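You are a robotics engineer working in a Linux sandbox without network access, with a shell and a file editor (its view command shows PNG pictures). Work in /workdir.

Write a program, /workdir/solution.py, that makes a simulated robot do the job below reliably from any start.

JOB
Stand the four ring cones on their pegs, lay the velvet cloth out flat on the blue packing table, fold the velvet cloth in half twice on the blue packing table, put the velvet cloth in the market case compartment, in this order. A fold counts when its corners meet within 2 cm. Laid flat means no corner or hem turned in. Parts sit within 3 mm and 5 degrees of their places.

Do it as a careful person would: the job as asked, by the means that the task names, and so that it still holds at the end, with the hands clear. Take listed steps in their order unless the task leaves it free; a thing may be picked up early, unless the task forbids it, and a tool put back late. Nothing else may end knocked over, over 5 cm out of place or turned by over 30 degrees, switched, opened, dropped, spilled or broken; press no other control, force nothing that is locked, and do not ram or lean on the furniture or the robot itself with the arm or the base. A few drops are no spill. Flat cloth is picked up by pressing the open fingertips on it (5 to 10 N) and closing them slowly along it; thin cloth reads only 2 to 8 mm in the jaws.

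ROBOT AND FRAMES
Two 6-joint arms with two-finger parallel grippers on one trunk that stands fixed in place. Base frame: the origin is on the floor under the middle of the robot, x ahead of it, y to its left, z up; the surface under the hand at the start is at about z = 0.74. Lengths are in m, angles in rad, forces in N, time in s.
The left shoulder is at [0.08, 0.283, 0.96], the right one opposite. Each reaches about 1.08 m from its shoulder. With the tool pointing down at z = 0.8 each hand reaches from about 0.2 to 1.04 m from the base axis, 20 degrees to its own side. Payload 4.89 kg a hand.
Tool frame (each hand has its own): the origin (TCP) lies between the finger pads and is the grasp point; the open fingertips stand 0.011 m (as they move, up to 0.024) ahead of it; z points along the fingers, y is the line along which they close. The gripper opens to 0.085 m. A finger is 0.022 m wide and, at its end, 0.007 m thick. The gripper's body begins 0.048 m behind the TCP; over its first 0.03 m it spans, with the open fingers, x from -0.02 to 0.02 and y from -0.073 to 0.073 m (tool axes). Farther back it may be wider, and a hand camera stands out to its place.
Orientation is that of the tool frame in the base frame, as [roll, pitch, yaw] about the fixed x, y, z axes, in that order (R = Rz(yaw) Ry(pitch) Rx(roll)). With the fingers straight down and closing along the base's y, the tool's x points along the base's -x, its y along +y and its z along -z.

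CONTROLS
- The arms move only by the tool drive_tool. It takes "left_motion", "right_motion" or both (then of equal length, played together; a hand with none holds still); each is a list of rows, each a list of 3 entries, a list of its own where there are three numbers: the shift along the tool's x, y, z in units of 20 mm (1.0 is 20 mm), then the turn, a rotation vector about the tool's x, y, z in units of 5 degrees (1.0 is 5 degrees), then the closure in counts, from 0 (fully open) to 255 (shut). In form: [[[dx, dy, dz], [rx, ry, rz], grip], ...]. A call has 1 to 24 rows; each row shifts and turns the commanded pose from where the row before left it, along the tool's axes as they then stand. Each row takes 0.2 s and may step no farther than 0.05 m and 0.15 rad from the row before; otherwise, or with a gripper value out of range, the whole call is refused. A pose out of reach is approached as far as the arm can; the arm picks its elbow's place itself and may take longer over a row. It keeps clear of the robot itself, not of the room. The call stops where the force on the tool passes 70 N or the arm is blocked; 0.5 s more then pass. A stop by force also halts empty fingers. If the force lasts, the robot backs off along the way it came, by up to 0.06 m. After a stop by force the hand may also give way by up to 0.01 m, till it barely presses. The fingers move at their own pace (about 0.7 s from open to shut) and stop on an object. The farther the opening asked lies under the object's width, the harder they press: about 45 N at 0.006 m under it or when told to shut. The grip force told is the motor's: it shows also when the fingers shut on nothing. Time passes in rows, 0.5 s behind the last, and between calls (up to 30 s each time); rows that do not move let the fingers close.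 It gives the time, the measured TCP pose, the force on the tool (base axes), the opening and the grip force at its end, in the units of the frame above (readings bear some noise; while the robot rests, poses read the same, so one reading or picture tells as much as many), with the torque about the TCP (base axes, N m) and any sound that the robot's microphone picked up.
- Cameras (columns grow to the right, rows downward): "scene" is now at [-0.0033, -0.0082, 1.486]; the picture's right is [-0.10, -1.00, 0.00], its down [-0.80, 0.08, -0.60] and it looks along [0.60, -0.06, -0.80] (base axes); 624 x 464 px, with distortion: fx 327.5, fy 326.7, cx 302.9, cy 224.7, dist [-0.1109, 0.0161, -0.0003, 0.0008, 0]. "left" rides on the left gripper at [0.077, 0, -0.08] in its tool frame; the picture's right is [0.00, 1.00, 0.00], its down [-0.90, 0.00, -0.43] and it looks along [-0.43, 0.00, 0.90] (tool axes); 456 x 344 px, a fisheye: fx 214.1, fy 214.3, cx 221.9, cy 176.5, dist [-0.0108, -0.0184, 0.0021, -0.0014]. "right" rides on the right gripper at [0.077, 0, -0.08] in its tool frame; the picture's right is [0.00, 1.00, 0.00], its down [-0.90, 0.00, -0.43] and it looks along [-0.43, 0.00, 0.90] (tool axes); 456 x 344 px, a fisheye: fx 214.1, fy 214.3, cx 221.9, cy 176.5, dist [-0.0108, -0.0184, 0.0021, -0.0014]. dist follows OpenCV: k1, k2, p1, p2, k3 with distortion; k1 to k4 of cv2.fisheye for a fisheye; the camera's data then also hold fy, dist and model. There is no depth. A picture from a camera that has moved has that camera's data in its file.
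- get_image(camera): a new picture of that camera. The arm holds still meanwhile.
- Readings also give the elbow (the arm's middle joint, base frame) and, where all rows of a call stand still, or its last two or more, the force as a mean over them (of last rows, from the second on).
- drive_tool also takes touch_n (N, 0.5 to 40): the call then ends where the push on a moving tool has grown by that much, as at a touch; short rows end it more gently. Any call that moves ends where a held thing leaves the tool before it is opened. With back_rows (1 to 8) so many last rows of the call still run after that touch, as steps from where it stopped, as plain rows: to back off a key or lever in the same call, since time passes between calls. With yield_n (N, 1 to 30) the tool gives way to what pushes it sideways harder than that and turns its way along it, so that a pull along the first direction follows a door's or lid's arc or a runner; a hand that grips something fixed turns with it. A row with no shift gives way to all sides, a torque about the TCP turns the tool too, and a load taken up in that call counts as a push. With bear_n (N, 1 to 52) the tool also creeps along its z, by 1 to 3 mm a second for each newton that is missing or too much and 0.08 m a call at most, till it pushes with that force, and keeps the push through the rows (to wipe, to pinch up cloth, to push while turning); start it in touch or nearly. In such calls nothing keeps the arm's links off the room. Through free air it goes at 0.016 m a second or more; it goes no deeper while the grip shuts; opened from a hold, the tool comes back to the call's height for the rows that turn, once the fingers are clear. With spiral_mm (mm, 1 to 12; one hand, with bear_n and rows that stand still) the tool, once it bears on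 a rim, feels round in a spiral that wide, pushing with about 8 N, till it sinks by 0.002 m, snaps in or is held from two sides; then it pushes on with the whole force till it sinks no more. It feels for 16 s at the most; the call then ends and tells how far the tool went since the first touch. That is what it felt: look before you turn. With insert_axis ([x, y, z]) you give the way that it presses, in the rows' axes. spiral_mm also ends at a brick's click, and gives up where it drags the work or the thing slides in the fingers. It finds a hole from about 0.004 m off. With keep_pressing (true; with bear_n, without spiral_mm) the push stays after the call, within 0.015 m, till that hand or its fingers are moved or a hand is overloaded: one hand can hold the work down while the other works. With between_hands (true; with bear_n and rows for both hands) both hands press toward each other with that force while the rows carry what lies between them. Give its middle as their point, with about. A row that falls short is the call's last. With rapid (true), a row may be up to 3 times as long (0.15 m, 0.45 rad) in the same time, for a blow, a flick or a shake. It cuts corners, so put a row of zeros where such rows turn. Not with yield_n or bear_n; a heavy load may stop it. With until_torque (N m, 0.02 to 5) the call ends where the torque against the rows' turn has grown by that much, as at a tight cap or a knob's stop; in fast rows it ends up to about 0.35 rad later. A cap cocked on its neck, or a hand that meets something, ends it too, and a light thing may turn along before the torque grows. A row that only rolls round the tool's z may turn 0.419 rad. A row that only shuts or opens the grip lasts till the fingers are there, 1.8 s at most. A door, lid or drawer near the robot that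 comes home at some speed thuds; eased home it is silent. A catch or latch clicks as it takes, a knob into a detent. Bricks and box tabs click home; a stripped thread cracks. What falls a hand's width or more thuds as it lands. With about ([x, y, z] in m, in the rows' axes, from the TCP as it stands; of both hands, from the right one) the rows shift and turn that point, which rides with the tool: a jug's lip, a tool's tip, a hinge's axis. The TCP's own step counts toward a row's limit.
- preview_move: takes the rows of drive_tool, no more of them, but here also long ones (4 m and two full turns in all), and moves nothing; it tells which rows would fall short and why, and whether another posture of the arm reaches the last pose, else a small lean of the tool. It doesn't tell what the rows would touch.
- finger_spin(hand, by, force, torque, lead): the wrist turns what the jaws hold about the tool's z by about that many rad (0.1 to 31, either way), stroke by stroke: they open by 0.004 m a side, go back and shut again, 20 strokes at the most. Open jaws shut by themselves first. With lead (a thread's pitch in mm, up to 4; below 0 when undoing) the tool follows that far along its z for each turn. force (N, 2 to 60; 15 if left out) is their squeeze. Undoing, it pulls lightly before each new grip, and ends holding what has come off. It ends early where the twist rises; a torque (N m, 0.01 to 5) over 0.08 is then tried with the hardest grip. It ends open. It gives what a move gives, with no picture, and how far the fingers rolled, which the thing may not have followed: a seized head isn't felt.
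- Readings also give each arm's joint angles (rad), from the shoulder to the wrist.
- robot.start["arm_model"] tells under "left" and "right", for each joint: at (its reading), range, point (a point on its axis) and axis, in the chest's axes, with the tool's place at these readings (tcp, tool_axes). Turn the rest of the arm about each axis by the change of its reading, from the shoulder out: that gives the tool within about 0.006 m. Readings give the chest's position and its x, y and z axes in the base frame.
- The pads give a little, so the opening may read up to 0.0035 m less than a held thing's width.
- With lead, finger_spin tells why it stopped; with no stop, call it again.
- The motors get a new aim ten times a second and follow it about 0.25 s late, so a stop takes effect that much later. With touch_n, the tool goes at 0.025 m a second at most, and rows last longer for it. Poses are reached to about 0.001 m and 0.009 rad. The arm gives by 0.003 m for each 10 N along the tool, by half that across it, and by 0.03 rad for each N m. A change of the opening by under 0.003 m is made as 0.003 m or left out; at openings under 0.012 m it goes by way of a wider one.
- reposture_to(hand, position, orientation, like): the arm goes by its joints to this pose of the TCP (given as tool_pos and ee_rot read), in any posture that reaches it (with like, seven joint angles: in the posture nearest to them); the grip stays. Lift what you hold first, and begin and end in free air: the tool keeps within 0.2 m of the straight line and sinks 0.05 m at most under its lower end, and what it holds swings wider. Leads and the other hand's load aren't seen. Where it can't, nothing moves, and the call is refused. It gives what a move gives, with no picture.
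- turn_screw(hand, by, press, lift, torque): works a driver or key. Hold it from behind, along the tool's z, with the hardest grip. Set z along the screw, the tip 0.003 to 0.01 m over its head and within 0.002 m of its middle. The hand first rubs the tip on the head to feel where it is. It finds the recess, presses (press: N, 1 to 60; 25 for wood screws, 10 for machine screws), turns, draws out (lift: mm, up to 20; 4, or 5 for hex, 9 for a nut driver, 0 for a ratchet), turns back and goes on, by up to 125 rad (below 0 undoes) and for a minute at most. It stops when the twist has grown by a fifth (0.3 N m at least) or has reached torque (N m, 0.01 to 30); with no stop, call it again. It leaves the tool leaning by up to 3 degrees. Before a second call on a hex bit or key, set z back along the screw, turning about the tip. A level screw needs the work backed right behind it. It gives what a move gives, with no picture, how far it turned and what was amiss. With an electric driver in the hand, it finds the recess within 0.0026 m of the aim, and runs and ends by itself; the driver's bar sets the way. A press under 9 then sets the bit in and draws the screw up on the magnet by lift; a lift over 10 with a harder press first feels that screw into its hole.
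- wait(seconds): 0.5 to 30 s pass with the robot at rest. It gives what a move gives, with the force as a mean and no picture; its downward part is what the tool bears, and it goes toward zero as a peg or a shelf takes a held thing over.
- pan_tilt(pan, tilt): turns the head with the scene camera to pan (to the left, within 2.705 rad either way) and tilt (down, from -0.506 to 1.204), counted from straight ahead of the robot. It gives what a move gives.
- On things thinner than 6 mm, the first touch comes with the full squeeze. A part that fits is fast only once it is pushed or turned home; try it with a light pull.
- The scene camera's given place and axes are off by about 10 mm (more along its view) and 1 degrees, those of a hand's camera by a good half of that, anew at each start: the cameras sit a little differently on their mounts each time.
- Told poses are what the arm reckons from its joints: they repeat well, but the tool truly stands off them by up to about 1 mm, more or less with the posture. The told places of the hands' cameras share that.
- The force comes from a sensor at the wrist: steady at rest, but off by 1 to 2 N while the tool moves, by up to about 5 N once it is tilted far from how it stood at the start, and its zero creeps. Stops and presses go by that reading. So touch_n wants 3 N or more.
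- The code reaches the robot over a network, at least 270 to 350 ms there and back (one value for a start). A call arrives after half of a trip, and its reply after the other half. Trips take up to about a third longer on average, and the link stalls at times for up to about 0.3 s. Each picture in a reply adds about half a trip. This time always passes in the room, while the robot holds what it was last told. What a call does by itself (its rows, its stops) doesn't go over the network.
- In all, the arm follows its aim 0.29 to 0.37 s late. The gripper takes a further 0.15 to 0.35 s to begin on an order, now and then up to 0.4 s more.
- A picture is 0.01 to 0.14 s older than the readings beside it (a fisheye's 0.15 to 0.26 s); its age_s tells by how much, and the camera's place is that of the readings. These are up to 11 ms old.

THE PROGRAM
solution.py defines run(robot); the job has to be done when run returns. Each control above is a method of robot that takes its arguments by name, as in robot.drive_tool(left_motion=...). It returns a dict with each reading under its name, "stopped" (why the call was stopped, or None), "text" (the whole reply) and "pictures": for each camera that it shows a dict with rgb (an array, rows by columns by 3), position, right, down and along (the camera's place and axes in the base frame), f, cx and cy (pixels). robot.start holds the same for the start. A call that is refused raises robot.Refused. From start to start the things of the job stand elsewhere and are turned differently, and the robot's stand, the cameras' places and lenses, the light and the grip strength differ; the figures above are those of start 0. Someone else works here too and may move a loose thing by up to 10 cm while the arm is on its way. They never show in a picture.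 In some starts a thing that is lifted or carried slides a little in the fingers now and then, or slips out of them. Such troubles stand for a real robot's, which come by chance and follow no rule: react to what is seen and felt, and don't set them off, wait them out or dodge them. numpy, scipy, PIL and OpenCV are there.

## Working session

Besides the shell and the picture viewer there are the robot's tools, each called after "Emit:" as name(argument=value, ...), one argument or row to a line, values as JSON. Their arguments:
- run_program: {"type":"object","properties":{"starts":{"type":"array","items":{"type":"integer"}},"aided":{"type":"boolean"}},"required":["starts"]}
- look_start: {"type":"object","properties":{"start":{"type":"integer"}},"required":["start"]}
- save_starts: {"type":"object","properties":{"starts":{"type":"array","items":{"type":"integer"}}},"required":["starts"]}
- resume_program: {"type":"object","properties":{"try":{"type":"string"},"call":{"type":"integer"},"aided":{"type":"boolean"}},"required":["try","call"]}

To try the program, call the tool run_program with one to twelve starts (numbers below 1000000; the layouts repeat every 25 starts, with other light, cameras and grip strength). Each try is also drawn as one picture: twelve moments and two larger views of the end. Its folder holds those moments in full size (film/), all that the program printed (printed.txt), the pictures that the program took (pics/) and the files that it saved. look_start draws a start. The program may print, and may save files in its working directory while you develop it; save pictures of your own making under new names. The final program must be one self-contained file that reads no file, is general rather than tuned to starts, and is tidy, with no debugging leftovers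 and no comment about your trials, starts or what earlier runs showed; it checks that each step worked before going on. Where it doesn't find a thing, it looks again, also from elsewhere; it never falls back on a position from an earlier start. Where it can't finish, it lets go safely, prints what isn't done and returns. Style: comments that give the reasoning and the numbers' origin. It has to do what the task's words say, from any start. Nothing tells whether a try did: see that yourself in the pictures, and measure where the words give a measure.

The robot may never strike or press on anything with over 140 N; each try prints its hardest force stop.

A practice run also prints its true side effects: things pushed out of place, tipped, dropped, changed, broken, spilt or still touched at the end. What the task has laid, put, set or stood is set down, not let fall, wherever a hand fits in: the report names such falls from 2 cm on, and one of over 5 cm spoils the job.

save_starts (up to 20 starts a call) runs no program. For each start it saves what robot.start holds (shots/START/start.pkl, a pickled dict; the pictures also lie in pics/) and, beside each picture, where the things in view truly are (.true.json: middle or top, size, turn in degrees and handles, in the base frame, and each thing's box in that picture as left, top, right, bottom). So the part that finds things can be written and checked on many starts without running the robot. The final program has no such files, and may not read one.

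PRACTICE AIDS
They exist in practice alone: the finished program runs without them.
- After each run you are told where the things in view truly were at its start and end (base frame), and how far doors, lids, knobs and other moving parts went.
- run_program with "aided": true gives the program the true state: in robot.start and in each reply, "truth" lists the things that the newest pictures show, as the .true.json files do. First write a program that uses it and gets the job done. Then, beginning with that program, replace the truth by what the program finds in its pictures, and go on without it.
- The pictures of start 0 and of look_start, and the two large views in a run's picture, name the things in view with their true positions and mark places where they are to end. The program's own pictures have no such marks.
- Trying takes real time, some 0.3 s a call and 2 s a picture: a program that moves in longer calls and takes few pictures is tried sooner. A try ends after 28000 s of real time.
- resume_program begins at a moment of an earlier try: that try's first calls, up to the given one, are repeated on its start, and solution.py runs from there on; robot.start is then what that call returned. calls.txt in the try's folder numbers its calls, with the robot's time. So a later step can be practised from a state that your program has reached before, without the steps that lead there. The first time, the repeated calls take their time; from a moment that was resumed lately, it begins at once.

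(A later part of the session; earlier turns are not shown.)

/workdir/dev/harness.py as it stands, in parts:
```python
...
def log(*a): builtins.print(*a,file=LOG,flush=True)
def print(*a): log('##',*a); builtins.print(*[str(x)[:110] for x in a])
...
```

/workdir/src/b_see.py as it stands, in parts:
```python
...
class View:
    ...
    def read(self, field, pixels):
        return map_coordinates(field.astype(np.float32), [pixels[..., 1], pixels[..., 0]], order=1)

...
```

View /workdir/view/a.png

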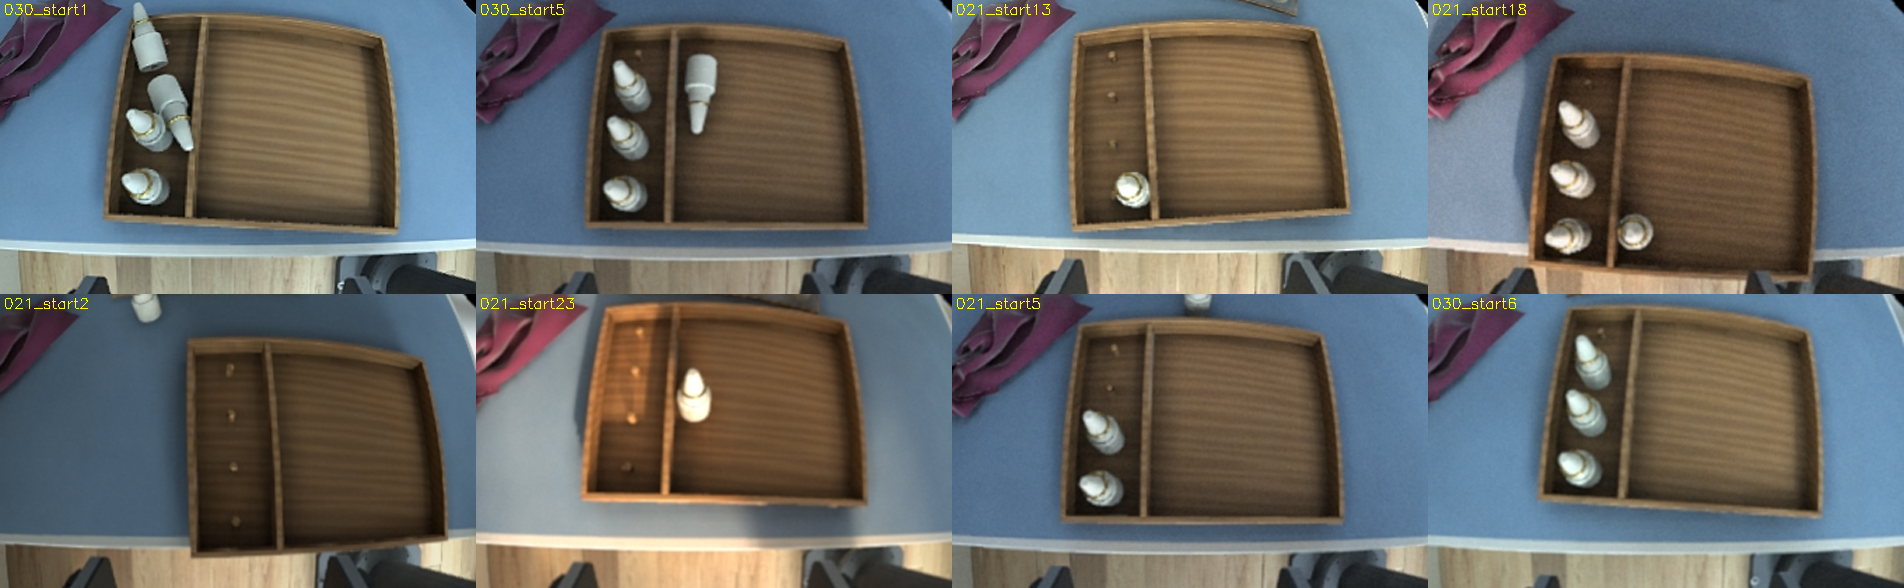

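```bash
cd /workdir && python3 - <<'E'
import re
def show(r,a,b):
    print('==',r); on=False
    for l in open('runs/%s/log.txt'%r):
        m=re.match(r'call (\d+) t (\S+) (\{.*?\}) \((\[.*?\]), (\S+), (\S+), (\[.*?\])\)(.*)',l)
        if m:
            on=a<=int(m[1])<=b
            if on: print(m[1],m[3].replace("'",'').replace(' ',''),m[4].replace(' ',''),'o%.1f g%.0f'%(float(m[5])*1000,float(m[6])),m[7].replace(' ',''),m[8].strip()[:90])
        elif on and l.startswith('##') and not l.startswith('## case ['): print('   ',l.strip()[:170])
show('030_start1',33,72); show('030_start5',60,88)
E
```

```text
== 030_start1
34 {} [0.8456,0.0371,0.8533] o45.4 g0 [-0.2,0.3,-0.5] 
35 {touch_n:6} [0.8459,0.0372,0.7818] o45.4 g0 [-0.2,0.9,0.3] 
36 {} [0.8459,0.0372,0.782] o29.4 g40 [-0.3,0.7,0.2] 
    ## take err ([-1.1, 3.4, 0.0], 0, 0)
37 {} [0.7862,0.0916,0.8294] o14.4 g39 [0.2,-0.4,-0.7] stopped in row 5 (left hand): the held thing left the tool; the commanded pose is now the 
    ## cones, trying again: stopped in row 5 (left hand): the held thing left the tool; the commanded pose is now the measured one
38 {} [0.7863,0.0915,0.8294] o46.1 g0 [0.4,-0.7,-0.7] ([0.2801, -0.2697, 1.0497], 0.0851, 0.0, [-0.2, 1.1, 0.5])
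39 {} [0.7863,0.0913,0.9498] o46.1 g0 [-0.9,0.4,-0.4] ([0.2801, -0.2696, 1.0497], 0.0851, 0.0, [-0.6, 1.1, 0.2])
40 {} [0.2801,-0.2697,1.0497] o85.1 g0 [-0.5,1.3,0.5] 
41 {} [0.5733,0.2774,0.9347] o85.1 g0 [0.2,2.8,-1.0] 
    ## case err [-1.5005  0.75  ] 0.5
43 {} [0.7462,0.0653,0.934] o85.1 g0 [-0.2,2.5,-1.2] 
    ## survey 1 [([-1.1, 2.2, 0.0], 0, 0), ([-1.8, 1.6, 0.0], 0, 0), ([-2.2, 1.7, 0.0], 0, 0)] pic 13
45 {} [0.7962,0.0784,0.9501] o46.7 g0 [-1.2,0.6,0.3] 
47 {} [0.7941,0.0793,0.8462] o46.7 g0 [-0.1,0.4,-0.7] 
48 {touch_n:6} [0.7946,0.0791,0.7754] o46.7 g0 [0.4,0.4,0.1] 
49 {} [0.7946,0.079,0.7756] o30.1 g40 [-0.6,0.5,0.5] 
    ## take err ([-2.6, 1.6, 0.0], 0, 0)
50 {} [0.7045,0.245,0.8199] o30.1 g40 [0.2,0.4,0.6] 
51 {touch_n:4} [0.7043,0.245,0.7962] o30.1 g40 [-0.3,1.6,0.5] stopped in row 7 (left hand): the force on the tool changed by as much as was asked; the c
52 {bear_n:6} [0.705,0.2457,0.7955] o30.1 g40 [-2.0,3.4,6.7] 
53 {bear_n:8,spiral_mm:5} [0.7036,0.2451,0.7815] o30.1 g40 [0.8,0.1,1.0] the left tool went since the first touch: [-0.0011, -0.0007, -0.014] | stopped in row 3 (l
    ## seat err [-1.0402 -0.0788 -0.5   ]
54 {} [0.7035,0.2452,0.7816] o45.1 g0 [0.7,0.2,-0.2] 
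55 {} [0.704,0.2451,0.8562] o45.4 g0 [-0.2,0.1,-0.6] 
56 {} [0.5742,0.2771,0.9353] o85.1 g0 [0.3,2.5,-0.9] 
    ## case err [-2.2048 -0.2045] 0.5
58 {} [0.7427,0.0628,0.934] o85.1 g0 [-0.5,2.0,-0.5] 
    ## survey 2 [([-1.5, 1.4, 0.0], 0, 0), ([-1.7, 1.6, 0.0], 0, 0)] pic 16
60 {} [0.8122,-0.0183,0.95] o45.4 g0 [-0.4,0.5,-0.2] 
62 {} [0.8122,-0.0164,0.852] o45.4 g0 [-0.4,0.4,-0.3] 
63 {touch_n:6} [0.8117,-0.0161,0.7813] o45.4 g0 [-0.3,0.5,0.0] 
64 {} [0.8117,-0.0161,0.7814] o29.4 g40 [-0.5,-0.1,0.4] 
    ## take err ([-1.2, 3.4, 0.0], 0, 0)
65 {} [0.7387,0.2044,0.8188] o29.4 g39 [0.0,0.1,0.2] 
66 {touch_n:4} [0.739,0.2048,0.7965] o29.4 g40 [-1.0,0.3,0.5] stopped in row 7 (left hand): the force on the tool changed by as much as was asked; the c
67 {bear_n:6} [0.7391,0.2041,0.7942] o30.1 g40 [-1.7,1.0,6.8] 
68 {bear_n:8,spiral_mm:5} [0.7371,0.2093,0.7925] o30.1 g40 [-6.3,-0.5,8.2] the left tool went since the first touch: [-0.0019, 0.0052, -0.0016]
    ## cones, trying again: the cone didn't find its peg
69 {} [0.7073,0.1905,0.8818] o0.0 g21 [-0.1,0.5,0.1] stopped in row 5 (left hand): the held thing left the tool; the commanded pose is now the 
    ## cones, while setting one down: stopped in row 5 (left hand): the held thing left the tool; the commanded pose is now the measured one
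70 {} [0.7072,0.1905,0.8814] o46.4 g0 [0.0,0.4,-0.7] ([0.2798, -0.2699, 1.0498], 0.0851, 0.0, [-0.4, 0.7, 0.0])
71 {} [0.707,0.1905,0.9498] o46.4 g0 [-0.7,0.1,0.0] ([0.2798, -0.2698, 1.0498], 0.0851, 0.0, [-0.4, 0.4, 0.1])
72 {} [0.2798,-0.2698,1.0498] o85.1 g0 [-0.3,0.4,0.1] 
== 030_start5
60 {} [0.7786,-0.0593,0.8525] o46.5 g0 [-0.3,0.2,-0.1] 
61 {touch_n:6} [0.7781,-0.0601,0.7818] o46.5 g0 [0.0,-0.6,0.2] 
62 {} [0.7781,-0.0601,0.7819] o29.5 g45 [-0.4,-0.6,-0.2] 
    ## take err ([-1.0, 1.0, 0.0], 0, 0)
63 {} [0.793,0.1938,0.8271] o0.0 g36 [-0.6,0.1,-0.2] stopped in row 12 (left hand): the held thing left the tool; the commanded pose is now the
    ## cones, trying again: stopped in row 12 (left hand): the held thing left the tool; the commanded pose is now the measured one
64 {} [0.7933,0.1938,0.8272] o45.9 g0 [-0.5,-0.3,-0.8] ([0.28, -0.2695, 1.0498], 0.0853, 0.0, [-0.2, 0.0, 0.4])
65 {} [0.793,0.1941,0.9499] o45.9 g0 [-0.5,-0.3,-0.7] ([0.2802, -0.2694, 1.0498], 0.0853, 0.0, [-0.2, -0.1, 0.4])
66 {} [0.2801,-0.2696,1.0498] o85.3 g0 [-0.3,-0.1,0.4] 
67 {} [0.5949,0.2964,0.9347] o85.3 g0 [-0.1,0.8,-0.3] 
    ## case err [-1.5169  1.5239] -0.1
69 {} [0.7657,0.0851,0.934] o85.3 g0 [-0.4,1.1,-0.3] 
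    ## survey 3 [([-0.7, 1.2, 2.4], 95, 90)] pic 19
71 {} [0.4332,0.0631,0.9646] o85.3 g0 [-0.1,1.3,-1.0] 
73 {} [0.7105,0.2526,0.855] o85.3 g0 [0.0,1.5,-0.6] 
75 {} [0.6394,0.1811,0.8546] o85.3 g0 [-0.2,1.8,0.3] 
77 {} [0.7158,0.1738,0.9499] o49.6 g0 [-1.0,1.1,-0.6] 
78 {} [0.7191,0.1731,0.9492] o46.5 g0 [-0.9,1.8,-1.1] 
79 {} [0.72,0.1721,0.8281] o46.5 g0 [-0.3,1.2,-0.4] 
80 {touch_n:6} [0.7192,0.1729,0.7958] o46.5 g0 [-0.1,1.6,0.6] stopped in row 5 (left hand): the force on the tool changed by as much as was asked; the c
    ## cones, trying again: the fingers met something beside the cone
81 {} [0.7192,0.1729,0.7958] o58.3 g0 [-0.2,1.3,-0.4] ([0.2798, -0.2699, 1.0501], 0.0853, 0.1, [-0.1, -0.6, -0.1])
82 {} [0.7183,0.1731,0.9498] o58.3 g0 [0.0,2.1,-0.8] ([0.2798, -0.2698, 1.0501], 0.0853, 0.0, [-0.2, 0.0, 0.4])
83 {} [0.2798,-0.2698,1.0501] o85.3 g0 [-0.1,-0.3,0.4] 
84 {} [0.5945,0.2957,0.9346] o84.9 g0 [-0.1,1.3,-0.3] 
    ## case err [-1.4271  1.3786] -0.2
86 {} [0.7638,0.0854,0.9349] o84.9 g0 [-0.5,0.8,-0.6] 
    ## survey 3 [([-0.8, 0.8, 1.3], 97, 90)] pic 24
88 {} [0.4338,0.0645,0.9656] o84.9 g0 [-0.5,1.1,-0.1] 
```

```bash
cd /workdir && python3 - <<'E'
import re,glob,numpy as np
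for d in sorted(glob.glob('runs/030_*'))+sorted(glob.glob('runs/021_*')):
    L=open(d+'/log.txt').read().split('## CONES DONE')[0]
    ce=np.array([[float(x) for x in m.split()] for m in re.findall(r'## case err \[(.*?)\]',L)])
    te=np.array([eval(m)[:2] for m in re.findall(r'## take err \((\[.*?\])',L)][:4])
    se=''
    for blk in L.split('## take err')[1:]:
        blk=blk.split('## survey')[0]
        se+='S' if 'spiral_mm' in blk else 'b' if "'bear_n': 6" in blk else '.' if 'seat err' in blk else 'x'
    print(d[5:].ljust(12),'cal',ce[0].round(1),'case',ce[1:5].mean(0).round(1),'take',te.mean(0).round(1),se[:8])
E
```

```text
030_start0   cal [-1.6  0.5] case [-1.2  0.1] take [-0.1 -0.3] SSbb
030_start1   cal [-1.6  0.5] case [-1.6  0.5] take [-1.6  3.2] SxSSS
030_start11  cal [-0.8 -1.7] case [-1.2 -2.1] take [ 0.1 -1.3] S.b.
030_start12  cal [ 0.6 -1.5] case [ 0.3 -1.6] take [ 0.6 -2.2] bb..
030_start17  cal [-1.4  0.2] case [-0.9  0.5] take [-1.  -0.4] bSSb
030_start19  cal [-1.1  0.4] case [-1.4  0.4] take [-0.7  0.2] bbSb
030_start2   cal [-1.4  0.4] case [-1.9  0.4] take [-1.9  0.7] bSS.
030_start22  cal [ 0.7 -0.7] case [ 0.6 -0.4] take [ 0.4 -0.4] ....
030_start24  cal [-0.8  1.2] case [-0.9  1.1] take [-0.4  2.1] .bbb
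030_start5   cal [-1.2  0.9] case [-1.4  1.4] take [0.1 1.8] .bbx
030_start6   cal [-0.1  1.3] case [0.3 1.9] take [0.1 2. ] ..bxb
030_start7   cal [-0.1  0.2] case [-0.3 -0. ] take [-1.  -1.1] b..b
021_start0   cal [-1.7  0.6] case [-1.   0.3] take [-0.4 -0.1] bbbb
021_start12  cal [ 0.6 -1.6] case [ 0.4 -1.7] take [ 0.4 -1.8] bbb.
021_start13  cal [-0.9  0.7] case [-0.6  0.9] take [-0.7  0.1] SSSSSSSx
021_start17  cal [-1.4  0.2] case [-0.4  0.3] take [-2.2 -0.1] .SSb
021_start18  cal [ 1.1 -0.1] case [0.9 0.1] take [0.2 0.7] xSbb
021_start19  cal [-1.1  0.4] case [-1.5  0.2] take [-1.   0.2] .bSb
021_start2   cal [-1.4  0.3] case [-1.7  0.4] take [-2.2  0.5] x.SS.
021_start22  cal [ 0.7 -0.4] case [0.4 0.1] take [-0. -0.] b.b.
021_start23  cal [-1.5  0.7] case [-1.3  0.5] take [-0.4  0.6] x.bbx.b
021_start24  cal [-0.9  1.2] case [-0.6  1.1] take [-0.2  0.9] ..bb
021_start3   cal [-0.6 -1.9] case [-0.9 -1.8] take [-0.2 -1.5] bbSb
021_start5   cal [-1.1  0.8] case [-1.3  1. ] take [-1.3  2.4] b.xSb
```

```bash
cd /workdir && grep -h '## seat err' runs/0{21,30}_*/log.txt | sed 's/.*\[//; s/\]//' | awk '{printf "%.0f ", $3}'; echo; grep -h spiral_mm runs/0{19,20,21,30}_*/log.txt | sed 's/.*first touch: //' | cut -c1-220 | sed 's/\[[-0-9., ]*, \([-0-9.]*\)\]/dz \1/' | sort | uniq -c | sort -rn | head -30; grep -h spiral_mm runs/030_start1/log.txt | cut -c100-500 | head -3
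```

```text
-0 1 -4 0 0 -0 0 -1 25 35 -0 5 -1 0 -2 0 0 -1 0 -1 -0 -1 -1 1 0 -0 0 -0 1 0 -1 -1 0 1 0 1 0 5 0 1 -0 0 -0 0 2 0 1 -0 -1 5 -1 -0 23 -0 -0 -0 0 0 0 -0 -0 -1 -1 -1 -0 -0 -0 -0 1 -1 2 -1 -0 1 -0 -0 0 0 1 -0 1 -0 2 -0 0 0 -1 0 -0 0 1 -1 
      5 dz -0.016 | stopped in row 3 (left hand): it sank and bears again, or is held from two sides; the commanded pose is now the measured one
      3 dz -0.0161 | stopped in row 3 (left hand): it sank and bears again, or is held from two sides; the commanded pose is now the measured one
      3 dz -0.014 | stopped in row 3 (left hand): it sank and bears again, or is held from two sides; the commanded pose is now the measured one
      2 dz -0.0159 | stopped in row 3 (left hand): it sank and bears again, or is held from two sides; the commanded pose is now the measured one
      2 dz -0.0144 | stopped in row 3 (left hand): it sank and bears again, or is held from two sides; the commanded pose is now the measured one
      2 dz -0.0015
      2 dz -0.0004
      2 dz -0.0002
      1 dz 0.0
      1 dz -0.0176 | stopped in row 3 (left hand): it sank and bears again, or is held from two sides; the commanded pose is now the measured one
      1 dz -0.0162 | stopped in row 3 (left hand): it sank and bears again, or is held from two sides; the commanded pose is now the measured one
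      1 dz -0.0156 | stopped in row 3 (left hand): it sank and bears again, or is held from two sides; the commanded pose is now the measured one
      1 dz -0.015 | stopped in row 3 (left hand): it sank and bears again, or is held from two sides; the commanded pose is now the measured one
      1 dz -0.0148 | stopped in row 3 (left hand): it sank and bears again, or is held from two sides; the commanded pose is now the measured one
      1 dz -0.0146 | stopped in row 3 (left hand): it sank and bears again, or is held from two sides; the commanded pose is now the measured one
      1 dz -0.0143 | stopped in row 3 (left hand): it sank and bears again, or is held from two sides; the commanded pose is now the measured one
      1 dz -0.0063 | stopped in row 3 (left hand): it sank and bears again, or is held from two sides; the commanded pose is now the measured one
      1 dz -0.0049 | stopped in row 3 (left hand): it sank and bears again, or is held from two sides; the commanded pose is now the measured one
      1 dz -0.0027
      1 dz -0.0025
      1 dz -0.0023
      1 dz -0.0019
      1 dz -0.0018
      1 dz -0.0016
      1 dz -0.0014
      1 dz -0.0009
      1 dz -0.0006
      1 dz -0.0003
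      1 dz -0.0001
1.5]) the left tool went since the first touch: [-0.0002, 0.0014, -0.015] | stopped in row 3 (left hand): it sank and bears again, or is held from two sides; the commanded pose is now the measured one
.0]) the left tool went since the first touch: [-0.0011, -0.0007, -0.014] | stopped in row 3 (left hand): it sank and bears again, or is held from two sides; the commanded pose is now the measured one
 8.2]) the left tool went since the first touch: [-0.0019, 0.0052, -0.0016]
```

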